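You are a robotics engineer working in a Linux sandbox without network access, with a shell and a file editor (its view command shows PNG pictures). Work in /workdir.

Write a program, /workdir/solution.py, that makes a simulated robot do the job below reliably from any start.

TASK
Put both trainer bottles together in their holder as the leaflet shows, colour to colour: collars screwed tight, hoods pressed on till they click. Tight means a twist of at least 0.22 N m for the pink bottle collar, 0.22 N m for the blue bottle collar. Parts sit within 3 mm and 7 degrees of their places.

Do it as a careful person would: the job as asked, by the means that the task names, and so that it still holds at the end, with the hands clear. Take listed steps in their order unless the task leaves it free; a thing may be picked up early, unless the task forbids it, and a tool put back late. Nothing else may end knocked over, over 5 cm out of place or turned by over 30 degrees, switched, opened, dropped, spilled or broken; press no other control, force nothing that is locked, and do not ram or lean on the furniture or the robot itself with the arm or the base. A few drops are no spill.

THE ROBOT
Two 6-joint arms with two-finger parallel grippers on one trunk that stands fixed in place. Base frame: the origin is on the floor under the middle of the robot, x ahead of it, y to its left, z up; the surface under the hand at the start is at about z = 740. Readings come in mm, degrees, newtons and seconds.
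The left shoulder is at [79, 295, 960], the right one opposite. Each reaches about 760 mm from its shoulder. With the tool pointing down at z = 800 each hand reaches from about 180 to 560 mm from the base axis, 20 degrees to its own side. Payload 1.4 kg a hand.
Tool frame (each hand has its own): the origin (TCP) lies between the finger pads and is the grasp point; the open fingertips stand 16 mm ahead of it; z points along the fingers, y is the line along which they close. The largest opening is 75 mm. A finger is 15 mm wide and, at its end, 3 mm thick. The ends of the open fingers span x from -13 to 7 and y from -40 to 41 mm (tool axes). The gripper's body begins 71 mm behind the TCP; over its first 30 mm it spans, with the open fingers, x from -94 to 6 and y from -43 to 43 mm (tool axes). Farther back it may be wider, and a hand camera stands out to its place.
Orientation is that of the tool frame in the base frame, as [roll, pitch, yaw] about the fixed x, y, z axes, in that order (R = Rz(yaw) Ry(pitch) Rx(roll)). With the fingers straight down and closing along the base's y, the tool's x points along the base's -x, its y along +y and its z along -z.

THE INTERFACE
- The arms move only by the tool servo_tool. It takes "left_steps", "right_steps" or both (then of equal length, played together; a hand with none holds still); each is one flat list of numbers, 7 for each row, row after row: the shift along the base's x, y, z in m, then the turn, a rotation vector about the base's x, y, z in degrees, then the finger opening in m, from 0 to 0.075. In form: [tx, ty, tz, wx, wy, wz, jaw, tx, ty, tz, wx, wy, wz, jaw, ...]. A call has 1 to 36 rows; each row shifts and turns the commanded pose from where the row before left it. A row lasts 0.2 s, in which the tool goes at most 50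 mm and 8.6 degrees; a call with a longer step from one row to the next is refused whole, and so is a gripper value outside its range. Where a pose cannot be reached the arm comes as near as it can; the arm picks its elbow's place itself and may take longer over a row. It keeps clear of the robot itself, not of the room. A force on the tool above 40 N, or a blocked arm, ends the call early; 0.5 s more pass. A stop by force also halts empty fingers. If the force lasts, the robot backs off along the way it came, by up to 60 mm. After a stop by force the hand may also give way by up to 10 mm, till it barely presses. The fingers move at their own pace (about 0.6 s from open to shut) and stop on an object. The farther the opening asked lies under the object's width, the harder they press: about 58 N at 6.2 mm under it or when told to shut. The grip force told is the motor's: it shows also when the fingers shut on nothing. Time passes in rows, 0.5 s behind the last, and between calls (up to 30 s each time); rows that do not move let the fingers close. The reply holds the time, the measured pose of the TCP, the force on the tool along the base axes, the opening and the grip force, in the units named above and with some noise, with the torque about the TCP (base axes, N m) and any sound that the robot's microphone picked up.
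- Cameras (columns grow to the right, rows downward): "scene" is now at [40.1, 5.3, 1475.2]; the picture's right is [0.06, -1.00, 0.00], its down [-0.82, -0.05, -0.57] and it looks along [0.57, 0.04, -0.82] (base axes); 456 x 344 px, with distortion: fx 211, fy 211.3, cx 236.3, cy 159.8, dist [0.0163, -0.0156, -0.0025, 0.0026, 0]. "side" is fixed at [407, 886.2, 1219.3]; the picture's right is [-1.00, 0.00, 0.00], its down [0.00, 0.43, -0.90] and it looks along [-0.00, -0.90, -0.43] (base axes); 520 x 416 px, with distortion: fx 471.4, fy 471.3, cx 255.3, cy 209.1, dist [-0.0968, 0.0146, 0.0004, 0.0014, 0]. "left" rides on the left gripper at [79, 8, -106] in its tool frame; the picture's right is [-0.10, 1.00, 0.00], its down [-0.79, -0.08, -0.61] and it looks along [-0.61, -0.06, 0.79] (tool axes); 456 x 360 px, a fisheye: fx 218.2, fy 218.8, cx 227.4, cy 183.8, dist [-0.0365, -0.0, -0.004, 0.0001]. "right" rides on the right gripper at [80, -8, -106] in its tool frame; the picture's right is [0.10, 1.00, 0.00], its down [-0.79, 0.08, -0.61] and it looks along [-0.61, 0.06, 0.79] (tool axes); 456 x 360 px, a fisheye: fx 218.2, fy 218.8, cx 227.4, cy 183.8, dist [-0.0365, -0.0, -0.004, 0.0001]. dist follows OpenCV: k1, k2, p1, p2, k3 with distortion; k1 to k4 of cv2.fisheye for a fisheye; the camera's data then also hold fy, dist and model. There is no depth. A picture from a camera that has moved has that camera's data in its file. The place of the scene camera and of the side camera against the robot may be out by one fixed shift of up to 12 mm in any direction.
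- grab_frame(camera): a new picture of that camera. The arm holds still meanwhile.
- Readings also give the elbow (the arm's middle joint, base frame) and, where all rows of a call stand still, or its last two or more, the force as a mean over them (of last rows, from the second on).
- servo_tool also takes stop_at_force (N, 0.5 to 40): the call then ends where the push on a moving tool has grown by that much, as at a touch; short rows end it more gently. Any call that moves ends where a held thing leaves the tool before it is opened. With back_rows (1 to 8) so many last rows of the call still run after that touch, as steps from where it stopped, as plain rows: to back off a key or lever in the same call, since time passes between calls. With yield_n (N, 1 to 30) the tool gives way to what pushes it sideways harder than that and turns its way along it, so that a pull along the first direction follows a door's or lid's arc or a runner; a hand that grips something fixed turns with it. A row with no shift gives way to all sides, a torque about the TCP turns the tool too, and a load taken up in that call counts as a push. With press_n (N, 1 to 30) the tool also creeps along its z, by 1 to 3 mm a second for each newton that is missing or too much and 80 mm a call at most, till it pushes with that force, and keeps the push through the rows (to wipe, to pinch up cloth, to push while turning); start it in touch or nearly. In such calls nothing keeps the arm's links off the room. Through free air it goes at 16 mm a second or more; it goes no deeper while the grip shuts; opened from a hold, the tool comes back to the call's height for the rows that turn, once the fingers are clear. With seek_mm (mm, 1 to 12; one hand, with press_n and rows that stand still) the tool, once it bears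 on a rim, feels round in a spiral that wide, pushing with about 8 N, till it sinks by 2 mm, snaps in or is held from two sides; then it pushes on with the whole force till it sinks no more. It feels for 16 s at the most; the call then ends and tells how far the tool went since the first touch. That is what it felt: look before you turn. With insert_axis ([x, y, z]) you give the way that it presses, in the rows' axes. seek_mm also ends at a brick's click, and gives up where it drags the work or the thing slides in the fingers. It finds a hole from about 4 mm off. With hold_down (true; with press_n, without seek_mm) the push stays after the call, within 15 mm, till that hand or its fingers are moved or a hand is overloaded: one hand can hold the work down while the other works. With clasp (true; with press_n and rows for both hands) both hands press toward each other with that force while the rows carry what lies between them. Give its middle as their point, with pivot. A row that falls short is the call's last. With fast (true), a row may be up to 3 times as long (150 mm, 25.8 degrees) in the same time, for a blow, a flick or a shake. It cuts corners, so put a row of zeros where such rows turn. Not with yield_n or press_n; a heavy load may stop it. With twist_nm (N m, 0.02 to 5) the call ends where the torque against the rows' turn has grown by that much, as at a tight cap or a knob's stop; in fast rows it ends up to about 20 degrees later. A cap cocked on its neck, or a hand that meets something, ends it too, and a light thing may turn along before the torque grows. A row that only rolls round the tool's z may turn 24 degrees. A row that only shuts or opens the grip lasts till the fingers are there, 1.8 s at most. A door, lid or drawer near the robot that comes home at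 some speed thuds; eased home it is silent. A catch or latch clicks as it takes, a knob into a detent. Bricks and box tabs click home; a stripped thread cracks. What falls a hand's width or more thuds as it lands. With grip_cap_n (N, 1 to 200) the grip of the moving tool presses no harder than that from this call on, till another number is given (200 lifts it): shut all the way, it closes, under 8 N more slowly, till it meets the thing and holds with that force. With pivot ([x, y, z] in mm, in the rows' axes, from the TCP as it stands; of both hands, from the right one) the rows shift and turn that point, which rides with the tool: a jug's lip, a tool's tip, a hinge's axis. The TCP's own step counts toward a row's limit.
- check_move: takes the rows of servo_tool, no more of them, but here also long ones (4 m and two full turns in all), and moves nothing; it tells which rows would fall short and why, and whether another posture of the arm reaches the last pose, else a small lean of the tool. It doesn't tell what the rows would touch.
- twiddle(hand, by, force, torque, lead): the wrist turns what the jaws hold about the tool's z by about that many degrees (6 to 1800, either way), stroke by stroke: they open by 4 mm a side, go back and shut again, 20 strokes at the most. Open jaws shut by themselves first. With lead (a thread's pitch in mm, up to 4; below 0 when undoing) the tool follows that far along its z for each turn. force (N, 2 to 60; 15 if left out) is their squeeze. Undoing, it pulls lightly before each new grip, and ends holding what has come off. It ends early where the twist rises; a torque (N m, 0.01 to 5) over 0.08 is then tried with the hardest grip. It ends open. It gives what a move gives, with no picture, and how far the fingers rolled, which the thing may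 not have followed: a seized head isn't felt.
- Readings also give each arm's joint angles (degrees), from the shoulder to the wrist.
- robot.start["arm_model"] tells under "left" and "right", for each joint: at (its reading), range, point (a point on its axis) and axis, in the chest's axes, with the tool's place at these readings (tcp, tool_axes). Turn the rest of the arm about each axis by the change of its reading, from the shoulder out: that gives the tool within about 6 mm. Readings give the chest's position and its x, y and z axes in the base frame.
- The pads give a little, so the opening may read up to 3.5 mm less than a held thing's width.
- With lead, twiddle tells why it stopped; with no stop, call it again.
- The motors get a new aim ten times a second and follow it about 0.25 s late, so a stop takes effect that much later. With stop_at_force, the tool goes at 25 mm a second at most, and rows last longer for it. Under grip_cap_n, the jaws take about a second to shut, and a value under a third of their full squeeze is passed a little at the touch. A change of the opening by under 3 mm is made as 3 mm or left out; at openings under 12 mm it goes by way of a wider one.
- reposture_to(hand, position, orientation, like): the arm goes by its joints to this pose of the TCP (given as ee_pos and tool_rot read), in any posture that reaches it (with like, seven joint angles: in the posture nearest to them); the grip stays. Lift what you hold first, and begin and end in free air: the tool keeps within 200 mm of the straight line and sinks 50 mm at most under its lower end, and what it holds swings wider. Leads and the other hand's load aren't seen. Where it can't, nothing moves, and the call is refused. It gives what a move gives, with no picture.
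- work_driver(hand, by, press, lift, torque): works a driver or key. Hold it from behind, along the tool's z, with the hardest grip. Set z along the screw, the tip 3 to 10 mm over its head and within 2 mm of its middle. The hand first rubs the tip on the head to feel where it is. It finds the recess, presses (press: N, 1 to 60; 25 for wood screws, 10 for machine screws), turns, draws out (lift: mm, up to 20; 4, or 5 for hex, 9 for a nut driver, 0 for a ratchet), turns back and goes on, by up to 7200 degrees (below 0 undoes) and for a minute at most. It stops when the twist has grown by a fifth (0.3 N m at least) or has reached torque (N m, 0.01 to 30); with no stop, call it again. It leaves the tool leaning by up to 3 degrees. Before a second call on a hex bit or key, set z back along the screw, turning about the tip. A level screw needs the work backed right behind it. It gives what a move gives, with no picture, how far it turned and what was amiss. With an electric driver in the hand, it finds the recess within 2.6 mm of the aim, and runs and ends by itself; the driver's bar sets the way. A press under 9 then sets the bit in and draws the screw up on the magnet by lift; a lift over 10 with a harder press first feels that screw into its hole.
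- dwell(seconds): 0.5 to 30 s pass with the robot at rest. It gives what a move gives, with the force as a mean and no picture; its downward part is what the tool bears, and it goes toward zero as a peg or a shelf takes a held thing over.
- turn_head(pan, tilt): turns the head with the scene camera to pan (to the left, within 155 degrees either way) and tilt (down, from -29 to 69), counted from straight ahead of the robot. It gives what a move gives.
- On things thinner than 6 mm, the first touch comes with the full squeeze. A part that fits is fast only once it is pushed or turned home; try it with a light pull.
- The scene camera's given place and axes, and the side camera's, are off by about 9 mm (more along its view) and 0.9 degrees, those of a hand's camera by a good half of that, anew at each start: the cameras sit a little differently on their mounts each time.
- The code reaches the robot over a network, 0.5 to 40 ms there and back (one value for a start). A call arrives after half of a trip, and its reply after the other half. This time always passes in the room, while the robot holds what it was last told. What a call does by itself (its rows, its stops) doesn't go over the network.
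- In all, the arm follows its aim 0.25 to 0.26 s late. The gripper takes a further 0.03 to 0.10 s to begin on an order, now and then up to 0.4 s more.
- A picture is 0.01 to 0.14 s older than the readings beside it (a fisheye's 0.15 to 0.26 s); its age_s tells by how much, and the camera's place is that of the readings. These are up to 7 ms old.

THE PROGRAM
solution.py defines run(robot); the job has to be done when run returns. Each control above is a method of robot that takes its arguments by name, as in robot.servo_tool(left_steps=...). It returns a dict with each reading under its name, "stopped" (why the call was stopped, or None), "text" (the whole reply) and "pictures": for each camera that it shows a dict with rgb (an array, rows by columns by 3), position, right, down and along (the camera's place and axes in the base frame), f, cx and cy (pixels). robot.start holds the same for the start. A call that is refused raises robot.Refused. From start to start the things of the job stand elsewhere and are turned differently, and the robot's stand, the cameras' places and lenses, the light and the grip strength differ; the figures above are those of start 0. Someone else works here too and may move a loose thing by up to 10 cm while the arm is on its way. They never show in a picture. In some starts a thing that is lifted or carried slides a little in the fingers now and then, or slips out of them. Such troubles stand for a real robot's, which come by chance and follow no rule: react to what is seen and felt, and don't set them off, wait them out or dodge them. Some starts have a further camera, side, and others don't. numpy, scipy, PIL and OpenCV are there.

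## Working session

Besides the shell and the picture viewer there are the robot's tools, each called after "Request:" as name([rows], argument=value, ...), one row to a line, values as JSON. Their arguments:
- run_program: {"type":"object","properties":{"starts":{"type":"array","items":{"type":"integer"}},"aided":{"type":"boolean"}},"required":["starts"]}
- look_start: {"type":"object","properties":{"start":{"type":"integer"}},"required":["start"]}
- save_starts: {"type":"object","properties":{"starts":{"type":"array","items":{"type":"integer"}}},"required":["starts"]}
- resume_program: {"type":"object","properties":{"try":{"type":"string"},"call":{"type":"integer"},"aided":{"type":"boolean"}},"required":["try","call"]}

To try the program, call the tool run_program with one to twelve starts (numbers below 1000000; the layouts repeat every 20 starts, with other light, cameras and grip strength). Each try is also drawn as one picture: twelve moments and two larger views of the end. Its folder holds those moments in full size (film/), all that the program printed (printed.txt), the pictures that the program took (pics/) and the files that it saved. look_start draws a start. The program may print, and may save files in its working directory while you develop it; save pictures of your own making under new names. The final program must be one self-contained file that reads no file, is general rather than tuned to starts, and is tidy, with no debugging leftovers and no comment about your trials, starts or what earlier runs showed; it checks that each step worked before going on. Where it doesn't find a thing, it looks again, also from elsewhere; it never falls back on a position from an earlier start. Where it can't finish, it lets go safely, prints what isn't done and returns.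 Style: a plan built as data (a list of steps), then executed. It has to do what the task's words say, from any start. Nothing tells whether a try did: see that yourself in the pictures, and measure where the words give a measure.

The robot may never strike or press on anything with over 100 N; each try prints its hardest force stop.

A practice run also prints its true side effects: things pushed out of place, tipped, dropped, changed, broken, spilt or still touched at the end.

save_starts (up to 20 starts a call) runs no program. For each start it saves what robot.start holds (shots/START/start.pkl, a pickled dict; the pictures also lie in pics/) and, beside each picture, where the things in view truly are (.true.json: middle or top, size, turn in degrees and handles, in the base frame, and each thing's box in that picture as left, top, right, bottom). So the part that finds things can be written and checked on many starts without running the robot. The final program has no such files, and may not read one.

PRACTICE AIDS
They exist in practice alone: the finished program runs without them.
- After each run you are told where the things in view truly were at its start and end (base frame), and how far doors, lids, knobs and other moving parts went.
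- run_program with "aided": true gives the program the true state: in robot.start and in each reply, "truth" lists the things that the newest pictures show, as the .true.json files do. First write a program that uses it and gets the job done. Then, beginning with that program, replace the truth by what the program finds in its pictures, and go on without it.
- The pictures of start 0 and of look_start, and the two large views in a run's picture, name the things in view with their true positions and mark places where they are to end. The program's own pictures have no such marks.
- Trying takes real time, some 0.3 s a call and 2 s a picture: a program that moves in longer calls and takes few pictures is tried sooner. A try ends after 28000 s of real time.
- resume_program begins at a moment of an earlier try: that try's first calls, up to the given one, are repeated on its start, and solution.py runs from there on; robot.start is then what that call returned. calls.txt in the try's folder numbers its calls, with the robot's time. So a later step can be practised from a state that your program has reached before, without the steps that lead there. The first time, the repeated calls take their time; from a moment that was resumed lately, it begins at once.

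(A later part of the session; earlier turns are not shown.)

```bash
cd /workdir; cat src/d_world.py; cat dev/hooks.py dev/x14.py
```

```text
# ---------------------------------------------------------------- what is where

KINDS = ("well", "bottle", "ring", "straw", "teat", "collar", "hood")
COLOURS = ("pink", "blue")
TRAY, PLATE, NECK = 4., 8., 112.
POSTS = dict(ring=(25., 60.), straw=(7., 46.))
POSTS_ON_TRAY, TRAY_HALF, TRAY_RIM = np.array([[45., 55., 0.], [88., -25., 0.]]), np.array([118., 108.]), 12.
REST_HEIGHT = dict(well=0., bottle=TRAY / 2, ring=TRAY + 59.5, straw=TRAY, teat=TRAY, collar=TRAY, hood=TRAY)
WORKSPACE = np.array([[180., -580.], [760., 580.]])
SIGHT = 480.
SURE, SEEN = .6, .45


def spread(tilt, yaw, across, height):
    """Standard deviations of a part's place, from degrees and mm."""
    return np.r_[np.radians([tilt, tilt, yaw]), across, across, height]


class World:
    """A Kalman filter over the arms' errors and the parts' places, fed with the outlines in the pictures."""

    def __init__(self, start):
        self.arms = {hand: Arm(hand, start) for hand in SIDE}
        self.parts = {(colour, kind): Part(kind, colour) for colour in COLOURS for kind in KINDS}
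        self.slot, size = {}, 0
        for thing in [*self.arms.values(), *self.parts.values()]:
            width = Arm.SIZE if isinstance(thing, Arm) else 6
            self.slot[thing], size = slice(size, size + width), size + width
        self.cov = np.diag(np.r_[Arm.SPREAD, Arm.SPREAD, np.ones(6 * len(self.parts))] ** 2)
        self.last_seen = {arm: arm.q for arm in self.arms.values()}
        self.stands, self.trays, self.back = {}, {}, WORKSPACE[1, 0]

    def known(self):
        return [part for part in self.parts.values() if part.place is not None]

    def stack(self, colour):
        """The parts that have been fitted in a well, from the bottom up."""
        return [self.parts[colour, kind] for kind in KINDS if self.parts[colour, kind].fitted]

    def note_fixtures(self):
        """Rings and straws stand on posts, which tell where their trays are; the leaflet leans behind them all."""
        for colour in COLOURS:
            loose = [p for p in self.known() if p.colour == colour and not p.arm and not p.fitted and p.pose.lean < 15]
            posted = [p for p in loose if p.kind in POSTS and abs(p.pose.p[2] - TABLE - REST_HEIGHT[p.kind]) < 8]
            self.stands.update({p: (*p.pose.p[:2], POSTS[p.kind][0], TABLE + TRAY + POSTS[p.kind][1]) for p in posted})
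            small = [p.pose.p for p in loose if p.kind in ("teat", "collar", "hood")]
            if len(posted) == 2 and small:
                ring, straw = (np.r_[p.pose.p[:2], TABLE + TRAY] for p in posted)
                trays = []
                for a, b in (POSTS_ON_TRAY, POSTS_ON_TRAY * [-1, 1, 1]):
                    R = rz(azimuth(straw - ring) - azimuth(b - a))
                    trays.append(Pose(R, ring - R @ a))
                self.trays[colour] = min(trays, key=lambda tray: norm(tray.p - np.mean(small, 0)))
        if self.stands:
            self.back = max(stand[0] for stand in self.stands.values()) + 70

    def sort_by_colour(self, kind):
        """Of two parts that look alike, each goes with the bottle whose other parts are nearer."""
        pair = [self.parts[colour, kind] for colour in COLOURS]
        others = [[p.pose.p for p in self.known() if p.paint == colour and p.kind != "well"] for colour in COLOURS]
        if all(part.place is not None for part in pair) and all(others):
            if (pair[0].pose.p - pair[1].pose.p) @ (np.mean(others[0], 0) - np.mean(others[1], 0)) < 0:
                for colour, part in zip(COLOURS, pair[::-1]):
                    part.colour, self.parts[colour, kind] = colour, part

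    def seat(self, part):
        """The pose of a part when it is home."""
        R = rz(azimuth(self.parts["blue", "well"].pose.p - self.parts["pink", "well"].pose.p))
        if part.kind == "bottle":
            return Pose(R, self.parts[part.colour, "well"].pose.p + UP * PLATE)
        mouth = self.parts[part.colour, "bottle"].pose.apply(UP * NECK)
        return Pose(R, mouth + UP * (HANDLING[part.kind].seat - NECK))

    def calibrate(self, shots):
        size = 2 * Arm.SIZE
        self.cov[:size, :size] = 2 * calibrate(list(self.arms.values()), shots)

    def put(self, part, place, deviations, arm=None):
        """Gives a part a new place, forgetting what was known of the old one."""
        own = self.slot[part]
        part.place, part.arm = place, arm
        self.cov[own, :] = self.cov[:, own] = 0
        self.cov[own, own] = np.diag(deviations ** 2)

    def loosen(self, parts, deviations):
        """Allows for the parts having moved together by about so much."""
        for a, b in itertools.product(parts, repeat=2):
            self.cov[self.slot[a], self.slot[b]] += np.diag(deviations ** 2)

    def unsettle(self, slide=.8):
        """Allows for the holder having slid on the table by about so many mm, and the bottles in their wells."""
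        halves = [[self.parts[colour, "well"]] + [p for p in self.stack(colour) if not p.arm] for colour in COLOURS]
        self.loosen(halves[0] + halves[1], spread(0, 0, slide, 0))
        for half in halves:
            self.loosen(half, spread(0, 0, slide / 2, 0))
            self.loosen(half[1:], spread(0, 0, .6, .1))

    def forget_rest(self, arm, q):
        """The rest of an arm's error fades as its posture changes."""
        keep = .97 * np.exp(-np.degrees(norm(q - self.last_seen[arm])) / 25)
        own = slice(self.slot[arm].start + Arm.REST.start, self.slot[arm].stop)
        self.last_seen[arm] = q
        arm.x[Arm.REST] *= keep
        self.cov[own, :] *= keep
        self.cov[:, own] *= keep
        self.cov[own, own] += (1 - keep ** 2) * np.diag(Arm.SPREAD[Arm.REST] ** 2)

    def view(self, shot):
        grippers = [(Gripper(shot.jaw), shot.arm.tool(shot.q), None)]
        if shot.q is shot.arm.q:
            other = self.arms[OTHER[shot.arm.hand]]
            grippers.append((Gripper(other.jaw), other.tool(), None))
        return View(shot, shot.arm.camera(shot.q), grippers)

    def blockers(self, view, part, pose):
        disc = [(DISC, Pose(np.eye(3), np.r_[pose.p[:2], TABLE + REST_HEIGHT["ring"]]), None)]
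        return (view.blockers + [(p.shape, p.pose, p.paint) for p in self.known() if p is not part]
                + disc * (part.kind == "ring" and not part.arm and not part.fitted))

    def relative(self, part, pose, shot, camera_twists):
        """How the part turns and shifts against the camera with each number of the state."""
        J, A = np.zeros((6, len(self.cov))), about(pose.p)
        J[:, self.slot[shot.arm]] -= A @ camera_twists
        J[:, self.slot[part]] = np.eye(6)
        if part.arm:
            J[:, self.slot[part.arm]] += A @ part.arm.twists()[0]
            J[:, self.slot[part]] = np.kron(np.eye(2), part.arm.tool().R)
        return J

    def advance(self, step):
        for arm in self.arms.values():
            arm.x += step[self.slot[arm]]
        for part in self.known():
            part.place = part.place.nudged(step[self.slot[part]])

    def observe(self, shot, parts=None):
        """Corrects arms and parts by a picture; tells for each part in view what share of its outline is there."""
        for arm in self.arms.values():
            self.forget_rest(arm, shot.q if arm is shot.arm else arm.q)
        view, twists, outlines, reaches, support = self.view(shot), shot.arm.twists(shot.q)[1], {}, {}, {}
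        for part in self.known() if parts is None else parts:
            pose = part.pose
            distance = norm(pose.p - view.camera.p)
            if distance < SIGHT:
                J = self.relative(part, pose, shot, twists)[3:]
                doubt = np.sqrt(np.trace(J @ self.cov @ J.T)) * view.lens.f[0] / distance
                reaches[part] = np.clip(2 * doubt, 3, 12), np.clip(1.8 * view.lens.f[0] / distance, 2, 4)
        prior, moved = np.linalg.inv(self.cov), np.zeros(len(self.cov))
        H = prior
        for turn, share in enumerate((1, .7, .45, .3, .2, 0, 0)):
            view.camera, H, g = shot.arm.camera(shot.q), prior.copy(), -prior @ moved
            for part, (first_reach, last_reach) in reaches.items():
                pose = part.pose
                if turn == 0 or turn == 3 and first_reach > 4:
                    outlines[part] = view.visible(part, pose, self.blockers(view, part, pose))
                if enough(outlines[part]):
                    reach = round(max(last_reach, first_reach * share))
                    support[part], local, pull = view.measure(part, pose, outlines[part], reach)
                    J = self.relative(part, pose, shot, twists)
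                    H += J.T @ local @ J
                    g += J.T @ pull
            step = np.linalg.solve(H, g)
            self.advance(step)
            moved += step
        self.cov = np.linalg.inv(H)
        self.cov = (self.cov + self.cov.T) / 2
        return support

    def fit(self, views, part, pose, deviations):
        """Fits a guess to the nearest views that show it; returns the share of its outline found, and the pose."""
        outlines = {}
        for view in sorted(views, key=lambda v: norm(v.camera.p - pose.p)):
            if len(outlines) < 5 and norm(view.camera.p - pose.p) < SIGHT:
                outline = view.visible(part, pose, self.blockers(view, part, pose))
                if enough(outline):
                    outlines[view] = outline
        prior, moved, shares = np.diag(deviations ** -2.), np.zeros(6), [0.]
        for reach in (9, 7, 5, 3, 2, 2) if outlines else ():
            shares, Hs, gs = zip(*(view.measure(part, pose, outline, reach) for view, outline in outlines.items()))
            step = np.linalg.solve(prior + sum(Hs), sum(gs) - prior @ moved)
            pose, moved = pose.nudged(step), moved + step
        counts = [(outline[2] != WHITE).sum() for outline in outlines.values()] or [0]
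        return np.dot(shares, counts) / (sum(counts) + 12), pose

    def refit(self, shots, part, guesses, deviations, least):
        """Gives a part the pose that fits best of those near the guesses, if so much of its outline is there."""
        views = [self.view(shot) for shot in shots]
        share, pose = max((self.fit(views, part, guess, deviations) for guess in guesses), key=lambda fit: fit[0])
        if share > least:
            self.put(part, part.arm.tool().inverse() @ pose if part.arm else pose, deviations / 3, part.arm)
        return share > least

    def guesses(self, view, middle, radius, parts, poses_of):
        """The parts' best places for a patch of their paint, the likeliest first."""
        found = []
        for part in {p.kind: p for p in parts[::-1]}.values():
            matches = [(0., None)]
            for pose in poses_of(part):
                mark = pose.apply(part.shape.mark)
                spot = view.on_level(middle, mark[2])
                distance = norm(spot - view.camera.p)
                inside = (spot[:2] > WORKSPACE[0]).all() and (spot[:2] < WORKSPACE[1]).all()
                if inside and distance < SIGHT and 10 < radius * distance / view.lens.f[0] < 110:
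                    matches.append(view.match(part, pose.moved(spot - mark), radius))
            score, pose = max(matches, key=lambda m: m[0])
            if score > .3:
                found.append((score, part, view.match(part, pose, 4)[1]))
        return sorted(found, key=lambda f: -f[0])[:3]

    def find(self, shots, parts, poses_of, doubt):
        """Looks for parts in the shots and gives those found their places; doubt is the cameras' error in mm."""
        views, options = [self.view(shot) for shot in shots], []
        for part in parts:
            part.place = part.arm = None

        def accept(least):
            for share, like, pose, rest in sorted(options, key=lambda option: -option[0]):
                wanted = [p for p in parts if p.place is None and (p.kind, p.paint) == (like.kind, like.paint)]
                middle = pose.apply(like.shape.mark)
                vacant = all(norm(p.pose.apply(p.shape.mark) - middle) > 25 for p in self.known())
                if wanted and vacant and share > least:
                    deviations = spread(1, 8, 8, 2 if like.kind == "bottle" else .7)
                    self.put(wanted[0], Pose(pose.R, np.r_[pose.p[:2], rest]), deviations)

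        for view, paint in itertools.product(views, HUE):
            for middle, radius in view.patches(paint, self.known()):
                missing = [p for p in parts if p.place is None and p.paint == paint]
                for _, part, pose in self.guesses(view, middle, radius, missing, poses_of):
                    share, fitted = self.fit(views, part, pose, spread(1.5, 15, 15, doubt))
                    options.append((share - (fitted.p - pose.p)[2] ** 2 / (8 * doubt) ** 2, part, fitted, pose.p[2]))
                accept(.72)
        accept(SEEN)

    def missing(self, shots, parts, least):
        """Those of the parts that the shots should show and don't, neither at their places nor just beside them."""
        seen = [self.observe(shot) for shot in shots]
        return [p for p in parts if p.place is None
                or max((s[p] for s in seen if p in s), default=1) < least
                and not self.refit(shots, p, [p.pose], spread(8, 10, 4, 3), SURE)]

    def recheck(self, shots):
        """Finds the parts that are no longer where they were; what stands in the holder goes with it."""
        loose = [p for p in self.parts.values() if not p.arm and not p.fitted]
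        for part in loose:
            self.loosen([part], spread(1, 4, 4, .5))
        self.find(shots, self.missing(shots, loose, SURE), standing, 4)
        if any(self.parts[colour, "well"].place is None for colour in COLOURS):
            return
        for colour in COLOURS:
            for part in self.stack(colour):
                seat = self.seat(part).p
                self.put(part, Pose(part.pose.R, np.r_[seat[:2], part.pose.p[2]]), spread(1, 10, 2, 1))
        tops = [p for colour in COLOURS for p in self.stack(colour)[-1:] if p.kind not in ("ring", "collar")]
        gone = self.missing(shots, tops, SEEN)
        for part in gone:
            part.fitted = False
        self.find(shots, gone, standing, 4)
        self.note_fixtures()


def standing(part):
    """The poses of a part as it is laid out."""
    yaws = np.arange(0, 180, 22.5) if part.kind == "ring" else [0]
    return [Pose(rz(np.radians(yaw)), UP * (TABLE + REST_HEIGHT[part.kind])) for yaw in yaws]


# ---- development harness
import pickle, os, time, sys, traceback
np.set_printoptions(precision=1, suppress=True, linewidth=200)
def P(*a):
    with open('out.txt','a') as f: print(*a,file=f)
class Proxy:
    """Counts the calls and logs them."""
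    def __init__(s,robot,n=0): s.r=robot; s.start=robot.start; s.Refused=robot.Refused; s.n=n; s.truth=None; s.t=0; pickle.dump(robot.start,open('start.pkl','wb'))
    def __getattr__(s,name):
        def call(**kw):
            r=getattr(s.r,name)(**kw); s.n+=1
            if r.get('truth'): s.truth=r['truth']
            s.t=r.get('time_s',s.t)
            e={k:v for k,v in r.items() if k not in('pictures','text','arm_model')}
            if name=='grab_frame': e['png']=cv2.imencode('.png',r['pictures'][kw['camera']]['rgb'])[1]
            else: e['text']=r.get('text')
            with open('calls.pkl','ab') as f: pickle.dump((s.n,name,kw,e),f)
            if r.get('stopped'): P('   STOP',s.n,r['stopped'])
            if r.get('heard'): P('   HEARD',s.n,r['heard'])
            if name!='grab_frame':
                odd=[l for l in (r.get('text') or '').split('\n') if not l.startswith(('left_','right_','time_s','chest','head pan','stops so far','left joints','right joints','heard'))]
                if odd: P('   TEXT',s.n,odd)
            return r
        return call
def freeze(w):
    return dict(x={h:a.x.copy() for h,a in w.arms.items()},q={h:(a.q.copy(),a.jaw) for h,a in w.arms.items()},cov=w.cov.astype(np.float64),last={a.hand:q for a,q in w.last_seen.items()},
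        parts={k:(None if p.place is None else (p.place.R.copy(),p.place.p.copy()),p.arm.hand if p.arm else None,p.fitted,w.slot[p].start) for k,p in w.parts.items()},
        stands={(p.colour,p.kind):s for p,s in w.stands.items()},back=w.back,trays={c:(t.R,t.p) for c,t in w.trays.items()},wb={h:a.white_balance for h,a in w.arms.items()},mount={h:(a.nominal_mount.R,a.nominal_mount.p) for h,a in w.arms.items()})
def thaw(w,d):
    for h,a in w.arms.items():
        a.x=d['x'][h].copy(); a.q,a.jaw=d['q'][h]; a.white_balance=d['wb'][h]; a.nominal_mount=Pose(*d['mount'][h]); w.last_seen[a]=d['last'][h]
    for k,p in w.parts.items():
        pl,h,p.fitted,st=d['parts'][k]; p.place=None if pl is None else Pose(pl[0].copy(),pl[1].copy()); p.arm=w.arms[h] if h else None; w.slot[p]=slice(st,st+6)
    if d['cov'] is not None: w.cov=d['cov'].copy()
    w.stands={w.parts[k]:s for k,s in d['stands'].items()}; w.back=d['back']; w.trays={c:Pose(*t) for c,t in d.get('trays',{}).items()}
def truth_of(T,part):
    key={'well':'holder','teat':'wide teat','straw':'straw','bottle':part.colour+' trainer','ring':part.colour+' handle','collar':part.colour+' bottle collar','hood':part.colour+' teat hood'}[part.kind]
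    T=[t for t in T or [] if key in t['name']]
    if not T: return None
    t=min(T,key=lambda t:norm(np.array(t['centre'])-part.pose.p)); c=np.array(t['centre'],float)
    if part.kind=='well': c=c+rz(np.radians(t['yaw']))[:,0]*(-65 if part.colour=='pink' else 65)
    return c,t
class Dev:
    def save_state(s,tag):
        pickle.dump(dict(n=s.robot.n,world=freeze(s.world),aim={h:(a.R,a.p) for h,a in s.aim.items()},jaw=dict(s.jaw),way_out={h:(a.R,a.p) for h,a in s.way_out.items()},taken={(p.colour,p.kind):(a.R,a.p) for p,a in s.taken_from.items()},heard=s.heard,extra=getattr(s,'extra',None)),open(f'state_{tag}.pkl','wb')); P(f'#### state {tag} call {s.robot.n} t={s.robot.t}')
    def load_state(s,path):
        d=pickle.load(open(path,'rb')); thaw(s.world,d['world']); s.aim={h:Pose(*a) for h,a in d['aim'].items()}; s.jaw=d['jaw']; s.robot.n=d['n']; s.extra=d['extra']; s.note(s.robot.start)
        s.way_out={h:Pose(*a) for h,a in d.get('way_out',{}).items()}; s.taken_from={s.world.parts[k]:Pose(*a) for k,a in d.get('taken',{}).items()}; s.heard=d.get('heard','')
    def look(s,hand):
        shot=s.shoot(hand); before=freeze(s.world); before['cov']=before['cov'].astype(np.float32); sup=s.world.observe(shot); after=freeze(s.world); after['cov']=None
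        with open('looks.pkl','ab') as f: pickle.dump((s.robot.n,hand,before,after,{(p.colour,p.kind):v for p,v in sup.items()}),f)
        txt=''
        for p in s.world.known():
            if p.arm and all(q.place is not None for q in s.world.parts.values() if q.kind in('well','bottle')):
                seat=s.world.seat(p); txt+=f' | held {p.kind} {sup.get(p,-1):.2f} in {p.place.p} lean {p.pose.lean:.1f} off {p.pose.p-seat.p}'
                a,b=truth_of(s.robot.truth,p),truth_of(s.robot.truth,s.world.parts[p.colour,'well' if p.kind=='bottle' else 'bottle'])
                if a and b: txt+=f" true {(a[0]-b[0])[:2]} z{a[1]['foot_top_z']} t{a[1]['tilt']}"
        P(f'  look {s.robot.n} {hand[0]}',' '.join(f'{p.colour[0]}{p.kind[:2]}{v*10:.0f}' for p,v in sup.items()),txt)
        return sup
    def report(s,colour=None):
        for p in s.world.known():
            a=truth_of(s.robot.truth,p)
            if colour is None or p.colour==colour and (p.fitted or p.kind=='well'):
                P('     ',p,p.pose.p,f'lean {p.pose.lean:.1f} yaw {np.degrees(p.pose.yaw):.0f}',*(() if a is None else ('true',a[0],a[1]['foot_top_z'],a[1]['yaw'],a[1]['tilt'])))
    def status(s,hand,tag=''):
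        m=read_pose(s.reading,hand); g=m.gap(s.aim[hand]); r=s.reading
        P(f'   {tag} n{s.robot.n} z {s.arms[hand].tool().p[2]:.1f} lag {g[3:]} {np.degrees(g[:3])} F {r[hand+"_contact_force"]} T {r[hand+"_wrist_torque"]} w {r[hand+"_gripper_width"]} g {r[hand+"_grip_force"]}')
    def yaws(s,c,kinds=KINDS):
        out=''
        for k in kinds:
            p=s.world.parts[c,k]; a=p.place is not None and truth_of(s.robot.truth,p)
            if a and (p.fitted or p.arm or k=='well'): out+=f" {k[:2]} {a[0]} y{a[1]['yaw']:.0f} t{a[1]['tilt']}"
        P('     T',out)
def resumed(cls,robot,d,tag):
    now=robot.start; p=Proxy(robot); p.start=pickle.load(open(f'/workdir/runs/{d}/start.pkl','rb')); pickle.dump(p.start,open('start.pkl','wb'))
    s=cls(p); p.start=now; s.load_state(f'/workdir/runs/{d}/state_{tag}.pkl'); return s
class X(Dev,Worker):
    watched=None
    def send(s,paths,rest=1,**kw):
        out=Worker.send(s,paths,rest,**kw)
        if s.watched:
            collar,h=s.watched; o=OTHER[h]; r=s.reading; ax=s.world.seat(collar).p
            s.log.append((s.robot.n,r[o+'_gripper_width'],r[o+'_grip_force'],r[h+'_contact_force'][2],round(float(s.torque(h,ax)),2),round(float(-s.torque(o,ax)),2),None))
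        return out
    def fingers(s,hand,jaw,force=None):
        Worker.fingers(s,hand,jaw,force); s.status(hand,f'fingers {hand} {jaw} {force}')
    def sink(s,hand,goal):
        Worker.sink(s,hand,goal); s.status(hand,f'sunk to {goal.p[2]:.1f}')
    def handles(s,colour,hand):
        y=Worker.handles(s,colour,hand); P('  handles',round(y,1)); return y
    def let_collar_go(s,collar):
        s.status(collar.arm.hand,'twisted'); Worker.let_collar_go(s,collar)
    def wring(s,collar,way,push):
        s.watched,s.log=(collar,way.hand),[]
        try: out=Worker.wring(s,collar,way,push)
        finally: s.watched=None
        P('  wring std',push,repr(s.log),tuple(map(bool,out))); print('wring',collar.colour,s.log[-1][4:6],tuple(map(int,out))); return out
    def recover(s):
        P('  RECOVER',s.robot.n); Worker.recover(s); s.report()
def logged(name):
    def f(s,part):
        P(f'===== {name} {part} call {s.robot.n} t={s.robot.t} cpu={time.process_time():.0f}')
        try: getattr(Worker,name)(s,part)
        except Exception as e: P('  FAIL',name,part,e,'' if isinstance(e,Stuck) else traceback.format_exc()); s.save_state(f'fail_{name}_{part.colour}_{part.kind}_{s.robot.n}'); raise
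        s.save_state(f'{name}_{part.colour}_{part.kind}')
    return f
for _n in ('fit','screw_down','tighten','align','check'): setattr(X,_n,logged(_n))
def run(robot):
    s,done=X(Proxy(robot)),set()
    def survey(): s.survey(); s.save_state('survey'); s.report()
    for phase in (survey, lambda: execute(s, PLAN, done), s.finish):
        try: phase()
        except Exception: P(traceback.format_exc()); print(traceback.format_exc()[-300:])
    s.report()
    print('left',[p for p in PLAN if p not in done],'t',s.robot.t,'calls',s.robot.n)
```

```bash
cd /workdir; cat src/e_planner.py
```

```text
# ---------------------------------------------------------------- keeping clear

PLATFORM_EDGE, PLATFORM_TOP, MAST = 172., 865., (-30., 50.)
CLEAR, LINK_MARGIN, NEAREST_WRIST, OWN_ARM = 14., 10., 70., 53.
JOINT_SWEEP, EASY_ELBOW = np.array([1, 1, 1, .6, .5, .3]), np.radians(34.)
TILTS = (0, 10, 20, 30, 38, 46, 54, 62, 70)
SIDE_GRIPS = ((-50, 18), (-56, 14), (-62, 8), (-68, 2))
SIDE_APPROACH, SIDE_DEPTH, SHORT_STROKES = 50., 3., (5, 10, 20)
START_PUSH, SCREW_PUSH, WRING_PUSH, EXTRA_PUSH = 9., 18., 27., 8.
REST_POSTURE = np.array([25., 0., 100., 60., 0., 0.])


@dataclass(frozen=True)
class Handling:
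    """How a kind of part is taken and put on; heights in mm."""
    grasp: float      # of the pinch over the part's foot
    width: float      # of the part between the fingers
    force: float      # of the grip, N
    lift: float       # till it is free of what it stood on
    seat: float       # of its foot over the bottle's, when it is home
    clear: float      # over the seat, where it is free to move sideways
    mouth: float      # over the seat, where it has to be in line
    drop: float       # over the seat, where it is let go
    rest: float       # over the seat, the most at which it counts as on
    rim: float        # over the seat, of what it has to meet


HANDLING = dict(
    bottle=Handling(grasp=74, width=53, force=20, lift=55, seat=0, clear=20, mouth=20, drop=2, rest=8, rim=20),
    ring=Handling(grasp=3, width=52, force=15, lift=65, seat=90, clear=22, mouth=22, drop=5, rest=12, rim=22),
    straw=Handling(grasp=97, width=14.5, force=12, lift=65, seat=26.6, clear=86, mouth=6, drop=0, rest=3, rim=86),
    teat=Handling(grasp=33, width=11, force=7, lift=45, seat=114.2, clear=10, mouth=6, drop=1, rest=4, rim=8),
    collar=Handling(grasp=13, width=51.5, force=20, lift=45, seat=96.2, clear=58, mouth=21, drop=4, rest=11, rim=20),
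    hood=Handling(grasp=14, width=51.5, force=15, lift=45, seat=115.2, clear=39, mouth=7, drop=0, rest=4.5, rim=8),
)


class Stuck(Exception):
    """A step did not work out."""


def gripper_balls(jaw):
    """Balls (x, y, z, radius) that cover a gripper and its camera, in the tool frame."""
    balls = [(x, y, -78, 19) for x in (-76, -44, -12) for y in (-26, 0, 26)]
    balls += [(-44, 0, -105, 33), (-44, 0, -138, 35), (82, 0, -112, 18), (50, 0, -110, 8), (15, 0, -110, 8)]
    for z, side in itertools.product((14, 7, -2, -12, -24, -36, -49, -62), (1, -1)):
        half, back = np.interp(z, *FINGER_THICKNESS) / 2, np.interp(z, *FINGER_BACK) - 12 * (z < -55)
        for x in np.linspace(FINGER_FRONT - half, back + min(half, 5), int((FINGER_FRONT - back) / 14) + 2):
            balls.append((x, side * (jaw / 2 + half), z, half))
    return np.array(balls)


def part_balls(part):
    """Small balls round a part, in its own frame."""
    shape, angle = part.shape, np.linspace(0, 2 * np.pi, 10, endpoint=False)
    balls = [np.c_[r * np.cos(angle), r * np.sin(angle), z + 0 * angle, 2 + 0 * angle]
             for r, z in shape.corners[cv2.convexHull(shape.corners.astype(np.float32), returnPoints=False)[:, 0]]]
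    if shape.handle is not None:
        balls += [[(flip * r, 0, z, 6)] for r, z in shape.handle for flip in (1, -1)]
    return np.concatenate(balls)


def placed(pose, balls):
    return np.c_[pose.apply(balls[:, :3]), balls[:, 3]]


def load_balls(world, arm):
    return [placed(part.place, part_balls(part)) for part in world.known() if part.arm is arm]


def link_balls(arm, q):
    _, points, axes = forward(arm.hand, q + arm.bend(q))
    kink = points[2] + rz(q[0]) @ ry(q[1] + q[2]) @ [FOREARM[0], 0, 40]
    line = np.linspace(0, 1, 5)[:, None]
    centres = np.r_[points[1] + line * (points[2] - points[1]), kink + line * (points[3] - kink),
                    [points[4], points[4] - 60 * axes[4]]]
    return np.c_[centres + arm.x[Arm.FOOT], np.r_[[48] * 5, [42] * 5, 40, 42]]


def arm_balls(arm, q, body):
    """Balls round a whole arm, as the other arm has to respect them."""
    return np.r_[placed(arm.tool(q), body), link_balls(arm, q) + [0, 0, 0, LINK_MARGIN]]


def gap(a, b):
    return (cdist(a[:, :3], b[:, :3]) - a[:, 3:] - b[:, 3]).min()


def gap_to_line(balls, a, b):
    along = np.clip((balls[:, :3] - a) @ (b - a) / norm(b - a) ** 2, 0, 1)
    return (norm(balls[:, :3] - a - along[:, None] * (b - a)) - balls[:, 3]).min()


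def columns(part):
    """Upright cylinders (x, y, radius, top) that cover a part."""
    pose, shape = part.pose, part.shape
    if pose.lean > 15:
        balls = placed(pose, part_balls(part))
        return [(x, y, 12, z + r) for x, y, z, r in balls]
    found = [(*pose.p[:2], shape.radius, pose.p[2] + dict(straw=88, teat=20).get(part.kind, shape.top)),
             (*pose.p[:2], 8, pose.p[2] + shape.top)]
    if shape.handle is not None:
        found += [(*pose.apply(np.array([flip * r, 0, 0]))[:2], 6, pose.p[2] + z)
                  for r, z in ((32, 7), (41, 6), (50, -4)) for flip in (1, -1)]
    return found


class Space:
    """Measures the room round an arm; without are parts that it may touch, others are the other arm's postures."""

    def __init__(self, world, hand, jaw, without=(), others=None, loaded=True):
        self.arm, other = world.arms[hand], world.arms[OTHER[hand]]
        self.body = gripper_balls(jaw)
        self.load = load_balls(world, self.arm) if loaded else []
        standing_parts = [p for p in world.known() if not p.arm and p not in without]
        self.columns = np.array([c for p in standing_parts for c in columns(p)] + [(0, 0, 0, 0)]
                                + [stand for part, stand in world.stands.items() if part not in without])
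        self.trays, self.back = list(world.trays.values()), world.back
        other_body = np.concatenate([gripper_balls(other.jaw)] + load_balls(world, other))
        postures = [other.q] if others is None else others
        self.other = np.concatenate([arm_balls(other, q, other_body) for q in postures] + [np.zeros((1, 4))])

    def to_things(self, balls):
        aside = norm(balls[:, None, :2] - self.columns[:, :2]) - self.columns[:, 2]
        above = balls[:, 2:3] - self.columns[:, 3]
        gaps = np.hypot(np.maximum(aside, 0), np.maximum(above, 0)) + np.minimum(np.maximum(aside, above), 0)
        return (gaps.min(1) - balls[:, 3]).min()

    def to_rims(self, balls):
        on_trays = np.array([tray.local(balls[:, :3]) for tray in self.trays]).reshape(-1, len(balls), 3)
        aside, above = abs((abs(on_trays[..., :2]) - TRAY_HALF).max(2)) - 2, on_trays[..., 2] - TRAY_RIM
        return (np.hypot(np.maximum(aside, 0), np.maximum(above, 0)) - balls[:, 3]).min(initial=np.inf)

    def to_robot(self, q):
        """The least distance of the hand and the wrist from the robot's trunk and from their own upper arm."""
        tool, points, _ = forward(self.arm.hand, q)
        wrist = link_balls(self.arm, q)[-2:]
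        x, y, z, r = np.r_[placed(self.arm.tool(q), self.body), wrist].T
        return min((np.maximum(x - PLATFORM_EDGE, z - PLATFORM_TOP) - r).min() - 8,
                   (np.hypot(x - MAST[0], y) - r).min() - MAST[1],
                   (wrist[0, :3] - shoulder(self.arm.hand)) @ rz(q[0])[:, 0] - NEAREST_WRIST,
                   gap_to_line(placed(tool, self.body), points[1], points[2]) - OWN_ARM)

    def clearance(self, q):
        """The least distance of the hand and its load from anything, less a margin for what is known roughly."""
        tool = self.arm.tool(q)
        hand, links = placed(tool, self.body), link_balls(self.arm, q)
        x, _, z, r = np.r_[hand, links[-2:]].T
        gaps = [min((z - r - TABLE - TRAY - np.clip(r, 0, TRAY_RIM)).min(), self.to_rims(hand)) + CLEAR / 2,
                (np.maximum(.82 * (self.back - x) + .57 * (z - TABLE), z - 1020) - r).min() + CLEAR, self.to_robot(q)]
        hand = np.concatenate([hand] + [placed(tool, balls) for balls in self.load])
        return min(*gaps, self.to_things(hand), gap(np.r_[hand, links + [0, 0, 0, LINK_MARGIN]], self.other) - 10)

    def comfort(self, poses, push=0.):
        """Over 0 where the arm can take all the poses and push in the first, up to 1 where it has plenty of room."""
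        postures = [self.arm.joints_for(pose) for pose in poses]
        room = min(joint_room(q) for q in postures)
        if room < 2:
            return -1.
        elbow, free = min(q[2] for q in postures) - JOINT_LOW[2], min(map(self.clearance, postures))
        if push:
            command = self.arm.pushing(postures[0], push, EXTRA_PUSH)
            room, free = min(room, joint_room(command) + 1), min(free, self.to_robot(command) + 8)
        return min((room - 2) / 14, (elbow / EASY_ELBOW) ** 2, (free - 3) / CLEAR, 1)

    def route(self, goal):
        """Postures on a free way to the goal: grows a tree of free stretches from each end till the two meet."""
        start, rng = self.arm.q, np.random.default_rng(0)
        ends = [(q, self.clearance(q) - 2) for q in (start, goal)]

        def length(way):
            return sum(np.degrees(norm((b - a) * JOINT_SWEEP)) for a, b in zip(way, way[1:]))

        def clear(q):
            return self.clearance(q) >= min(CLEAR, *(room + .5 * length([q, end]) for end, room in ends))

        def free(a, b):
            steps = np.linspace(0, 1, int(length([a, b]) / 2) + 3)[1:-1]
            return all(clear(a + t * (b - a)) for t in rng.permutation(steps))

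        def detours(q):
            tool, outward = self.arm.tool(q), rz(q[0])[:, 0]
            for up, back in ((35, 0), (70, 0), (70, 60), (120, 40)):
                yield self.arm.joints_for(tool.moved(up * UP - back * outward))
            yield np.r_[q[0], rest_posture(self.arm.hand)[1:]]
            while True:
                yield q + np.radians(rng.normal([0, -8, 0, -5, 0, 0], [14, 14, 18, 20, 18, 25]) * rng.uniform(.3, 1.6))

        def tidy(way):
            for i, j in itertools.combinations(range(len(way)), 2):
                if j > i + 1 and free(way[i], way[j]):
                    return tidy(way[:i + 1] + way[j:])
            return way

        if free(start, goal):
            return [start, goal]
        trees = [[start]], [[goal]]
        for vias in itertools.islice(zip(detours(start), detours(goal)), 250):
            for via in vias:
                if joint_room(via) > 2 and clear(via):
                    joined = [next((branch for branch in sorted(tree, key=lambda b: length(b + [via]))[:4]
                                    if free(branch[-1], via)), None) for tree in trees]
                    if all(joined):
                        return tidy(joined[0] + [via] + joined[1][::-1])
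                    for tree, branch in zip(trees, joined):
                        tree += [branch + [via]] if branch else []
        raise Stuck(f"no free way for the {self.arm.hand} arm")


def rest_posture(hand):
    return np.radians(REST_POSTURE * [SIDE[hand], 1, 1, 1, 1, 1])


def bearing(hand, point):
    """Degrees from straight ahead to the point, as seen from the arm's shoulder."""
    return np.degrees(azimuth(point - shoulder(hand)))


def heading(tool):
    """Degrees from straight ahead to the side of a tool that is away from its camera."""
    return np.degrees(np.arctan2(-tool.R[0, 1], tool.R[1, 1]))


def upright(point, degrees=0.):
    return Pose(rz(np.radians(degrees)), point)


def levelled(pose):
    return Pose(rz(pose.yaw), pose.p) if pose.lean < 15 else pose


def opening(part):
    return HANDLING[part.kind].width + 17


def grip_on(kind, yaw, tilt):
    """The tool's pose in the frame of a part that it grips."""
    R = pointing(yaw, tilt)
    return Pose(R, UP * HANDLING[kind].grasp - R @ PINCH)


def ease(space, tool, rises, push=0.):
    """How well a pose of the tool, and those above it, suit the arm."""
    turn = abs(wrap(heading(tool) - bearing(space.arm.hand, tool.p), 360))
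    comfort = space.comfort([tool.moved(UP * rise) for rise in rises], push) if turn < 125 else -1
    return np.sqrt(comfort) - (turn / 200) ** 2 if comfort > .07 else -np.inf


@dataclass
class Way:
    """How a hand works at a seat: its pose in the part's frame, the part's turn, and how much farther that can go."""
    merit: float
    hand: str
    grip: Pose
    spin: float
    stroke: int

    def tool(self, foot, turned=0.):
        return upright(foot, self.spin - turned) @ self.grip


def plan_put(world, hand, part, grip):
    """The best way to have a part at its seat with a given grip; a collar needs room for a stroke."""
    how, seat = HANDLING[part.kind], world.seat(part)
    below = [p for p in world.stack(part.colour) if p.kind != "ring" or part.kind == "collar"]
    space = Space(world, hand, opening(part), without=[part, *below], others=[], loaded=False)
    spins = bearing(hand, seat.p) - heading(grip) + np.arange(120, -121, -10.)
    if part.kind == "ring":
        spins = np.degrees(seat.yaw) + np.array([0, 180])
    push = SCREW_PUSH * (part.kind == "collar")
    merits = [ease(space, upright(seat.p, spin) @ grip, (0, 25, how.clear + 20), push) for spin in spins]
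    ways = []
    for k, (merit, spin) in enumerate(zip(merits, spins)):
        stroke = 10 * len(list(itertools.takewhile(np.isfinite, merits[k + 1:k + 16]))) * (part.kind == "collar")
        if part.kind == "collar":
            merit = merit / 2 + stroke / 110 if stroke >= 30 else -np.inf
        ways.append(Way(merit, hand, grip, spin, stroke))
    return max(ways, key=lambda way: way.merit)


def plan_strokes(world, collar):
    """The best way for either hand to turn a collar in long strokes; of equal ones, the more upright."""
    ways = [(plan_put(world, hand, collar, grip_on("collar", 0, tilt)), tilt) for tilt in TILTS for hand in SIDE]
    way, _ = max(ways, key=lambda option: option[0].merit - option[1] / 220)
    if way.merit == -np.inf:
        raise Stuck(f"no way to get at the {collar}")
    return way


def lift_of(world, part):
    """How far a part has to rise to be free."""
    how = HANDLING[part.kind]
    return 10 + (max(how.lift, how.clear + 10) if norm((part.pose.p - world.seat(part).p)[:2]) < 20 else how.lift)


def plan_take(world, part, tried):
    """The hand, tilt and grip that suit the part's place and its seat best, rather not a hand and tilt tried before."""
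    start, options = levelled(part.pose), []
    below = [p for p in world.known() if p.fitted and norm((p.pose.p - start.p)[:2]) < 20]
    rises = (0, 25, lift_of(world, part))
    for hand in sorted(SIDE, key=lambda hand: -SIDE[hand] * start.p[1]):
        space = Space(world, hand, opening(part), without=[part, *below], others=[])
        for tilt in TILTS:
            liking = -(abs(tilt - (0 if part.kind == "collar" else 15)) / 60) ** 1.5 - .3 * tried.count((hand, tilt))
            if part.kind == "ring":
                choices = [([side + skewed], (skewed / 100) ** 2) for side in (0, 180) for skewed in range(-50, 51, 10)]
            else:
                choices = [(range(-180, 180, 10), 0)]
            for yaws, cost in choices:
                merit, yaw = max((ease(space, start @ grip_on(part.kind, yaw, tilt), rises), yaw) for yaw in yaws)
                if merit > -np.inf:
                    grip = grip_on(part.kind, yaw, tilt)
                    merit += liking - cost + plan_put(world, hand, part, grip).merit
                    options.append((merit, (hand, tilt, grip)))
        merit, best = max(options, key=lambda option: option[0], default=(-np.inf, None))
        if merit > 1.2 + .8 * (part.kind == "collar"):
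            break
    if merit == -np.inf:
        raise Stuck(f"no way to carry the {part}")
    return best


def plan_tightening(world, collar, push=WRING_PUSH):
    """The ways for one hand to hold the bottle, with a handle between its fingers, and the other to turn the collar."""
    feet, options = (world.parts[collar.colour, "bottle"].pose.p, world.seat(collar).p), []
    body = gripper_balls(62)

    def reachable(space, foot, grip, way_in, load):
        found = {}
        for spin in range(175, -180, -5):
            tool = upright(foot, spin) @ grip
            comfort = space.comfort([tool, tool.moved(way_in(tool))], load)
            if comfort > 0:
                q = space.arm.joints_for(tool)
                postures = [q, space.arm.pushing(q, load, EXTRA_PUSH)] if load else [q]
                found[spin] = comfort, np.concatenate([arm_balls(space.arm, q, body) for q in postures])
        return found

    for holder, turner in OTHER.items():
        holding, turning = (Space(world, hand, opening(collar), world.stack(collar.colour), [])
                            for hand in (holder, turner))
        grips = [grip_on("collar", 0, tilt) for tilt in (0, 15, 30, 40, 48, 55, 62)]
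        turns = [(grip, reachable(turning, feet[1], grip, lambda tool: 40 * UP, push)) for grip in grips]
        for tilt, lower in SIDE_GRIPS:
            hold = grip_on("bottle", 0, tilt)
            hold = hold.moved(SIDE_DEPTH * unit(hold.R[:, 2] * [1, 1, 0]) - lower * UP)
            holds = reachable(holding, feet[0], hold, lambda tool: -SIDE_APPROACH * tool.R[:, 2], 0)
            for (spin, (comfort, held)), (grip, turned) in itertools.product(holds.items(), turns):
                merits = {k: min(comfort, other, (gap(held, balls) - 6) / 20) for k, (other, balls) in turned.items()}
                for first, stroke in itertools.product(merits, SHORT_STROKES):
                    least = min(merits.get(first - k, 0) for k in range(-5, stroke + 6, 5))
                    if least > 0:
                        merit = least * (stroke + 10)
                        options.append((Way(merit, holder, hold, spin, 0), Way(merit, turner, grip, first, stroke)))
    if options:
        return max(options, key=lambda ways: ways[0].merit)
    if push:
        return plan_tightening(world, collar, 0)
    raise Stuck(f"no room for both hands at the {collar}")


def plan_view(world, hand, point, across, others, without):
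    """A posture from which the hand's camera sees a point from near and low, at right angles to a heading if given."""
    arm, space, options = world.arms[hand], Space(world, hand, OPEN, without=(), others=others), []
    sight, back_to_tool = Space(world, hand, OPEN, without=without, others=[]), arm.mount().p
    choices = range(-180, 180, 12), (20, 30, 42, 55), (220, 250, 280, 320, 370), (0, -25, 25)
    for yaw, dip, distance, aside in itertools.product(*choices):
        square = 1 if across is None else abs(np.sin(np.radians(yaw - across)))
        merit = square * np.cos(np.radians(dip)) * (210 / distance) ** .7 - abs(aside) / 400
        options.append((merit, yaw, dip, distance, aside))
    for _, yaw, dip, distance, aside in sorted(options, reverse=True):
        ray, R = rz(np.radians(yaw)) @ ry(np.radians(dip))[:, 0], pointing(yaw + aside, 56 - dip)
        q = arm.joints_for(Pose(R, point - distance * ray - R @ back_to_tool))
        if joint_room(q) > 5 and space.clearance(q) > CLEAR:
            line = np.c_[point - np.linspace(45, distance, 12)[:, None] * ray, np.full(12, 12.)]
            if sight.to_things(line) > 0:
                return q
    return None
```

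```bash
cd /workdir; ls runs | tr '\n' ' '; echo; cat t_aim.py | head -60; grep -h "STOP" runs/0*/out.txt | sed -E 's/STOP [0-9]+ //; s/[0-9]+(\.[0-9]+)?/N/g' | sort | uniq -c | sort -rn | head -20; df -h /workdir | tail -1
```

```text
003_start1 004_start1 004_start9 005_start1 006_start1 006_start10 006_start15 006_start2 006_start4 007_start20 007_start23 007_start25 007_start26 007_start27 007_start28 007_start31 007_start32 007_start33 007_start36 007_start37 007_start38 008_start42 008_start44 008_start47 008_start50 008_start53 008_start56 009_start44 010_start44 011_start44 012_start44 013_start60 013_start61 013_start62 013_start63 013_start64 013_start65 013_start66 013_start67 013_start68 013_start69 013_start70 013_start71 014_start60 014_start61 015_start72 015_start73 015_start74 015_start75 015_start76 015_start77 015_start78 015_start79 015_start80 015_start81 015_start82 015_start83 016_start84 016_start85 016_start86 016_start87 016_start88 016_start89 016_start90 016_start91 016_start92 016_start93 016_start94 016_start95 017_start88 018_start88 019_start88 020_start88 021_start84 021_start85 021_start86 021_start87 021_start88 021_start89 021_start90 021_start91 021_start92 021_start93 021_start94 021_start95 022_start84 022_start85 022_start86 022_start87 022_start88 022_start89 022_start90 022_start91 022_start92 022_start93 022_start94 022_start95 023_start100 023_start101 023_start102 023_start103 023_start104 023_start105 023_start106 023_start107 023_start108 023_start109 023_start110 023_start114 
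"""True lag (before any stop) against the lag that the force readings imply."""
import sys,pickle,glob; sys.path.insert(0,'/workdir/dev')
from sol import *
np.set_printoptions(precision=2, suppress=True, linewidth=200)
def load(f):
    with open(f,'rb') as h:
        while 1:
            try: c=pickle.load(h)
            except EOFError: return
            c[3].pop('png',None); yield c
for d in sorted(glob.glob('runs/023_*')):
    st=pickle.load(open(d+'/start.pkl','rb')); C=list(load(d+'/calls.pkl'))
    pickle.dump(({k:v for k,v in st.items() if k!='pictures'},C),open('/tmp/calls_'+d[5:]+'.pkl','wb'))
    236    stopped in row N (left hand): the force on the tool changed by as much as was asked; the commanded pose now lies on the row's line, as far along as the tool got
    200    stopped in row N (right hand): the force on the tool changed by as much as was asked; the commanded pose now lies on the row's line, as far along as the tool got
     41    stopped in row N (left hand): the held thing left the tool; the commanded pose is now the measured one
     10    stopped in row N (right hand): the held thing left the tool; the commanded pose is now the measured one
      4    stopped in row N (left hand): the force on the tool passed its limit at N N (the readings are from after the stop); the commanded pose is now the measured one
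      1    stopped in row N (right hand): the force on the tool passed its limit at N N (the readings are from after the stop); the commanded pose is now the measured one
/dev/vda        252G  5.8G   76G   8% /
```

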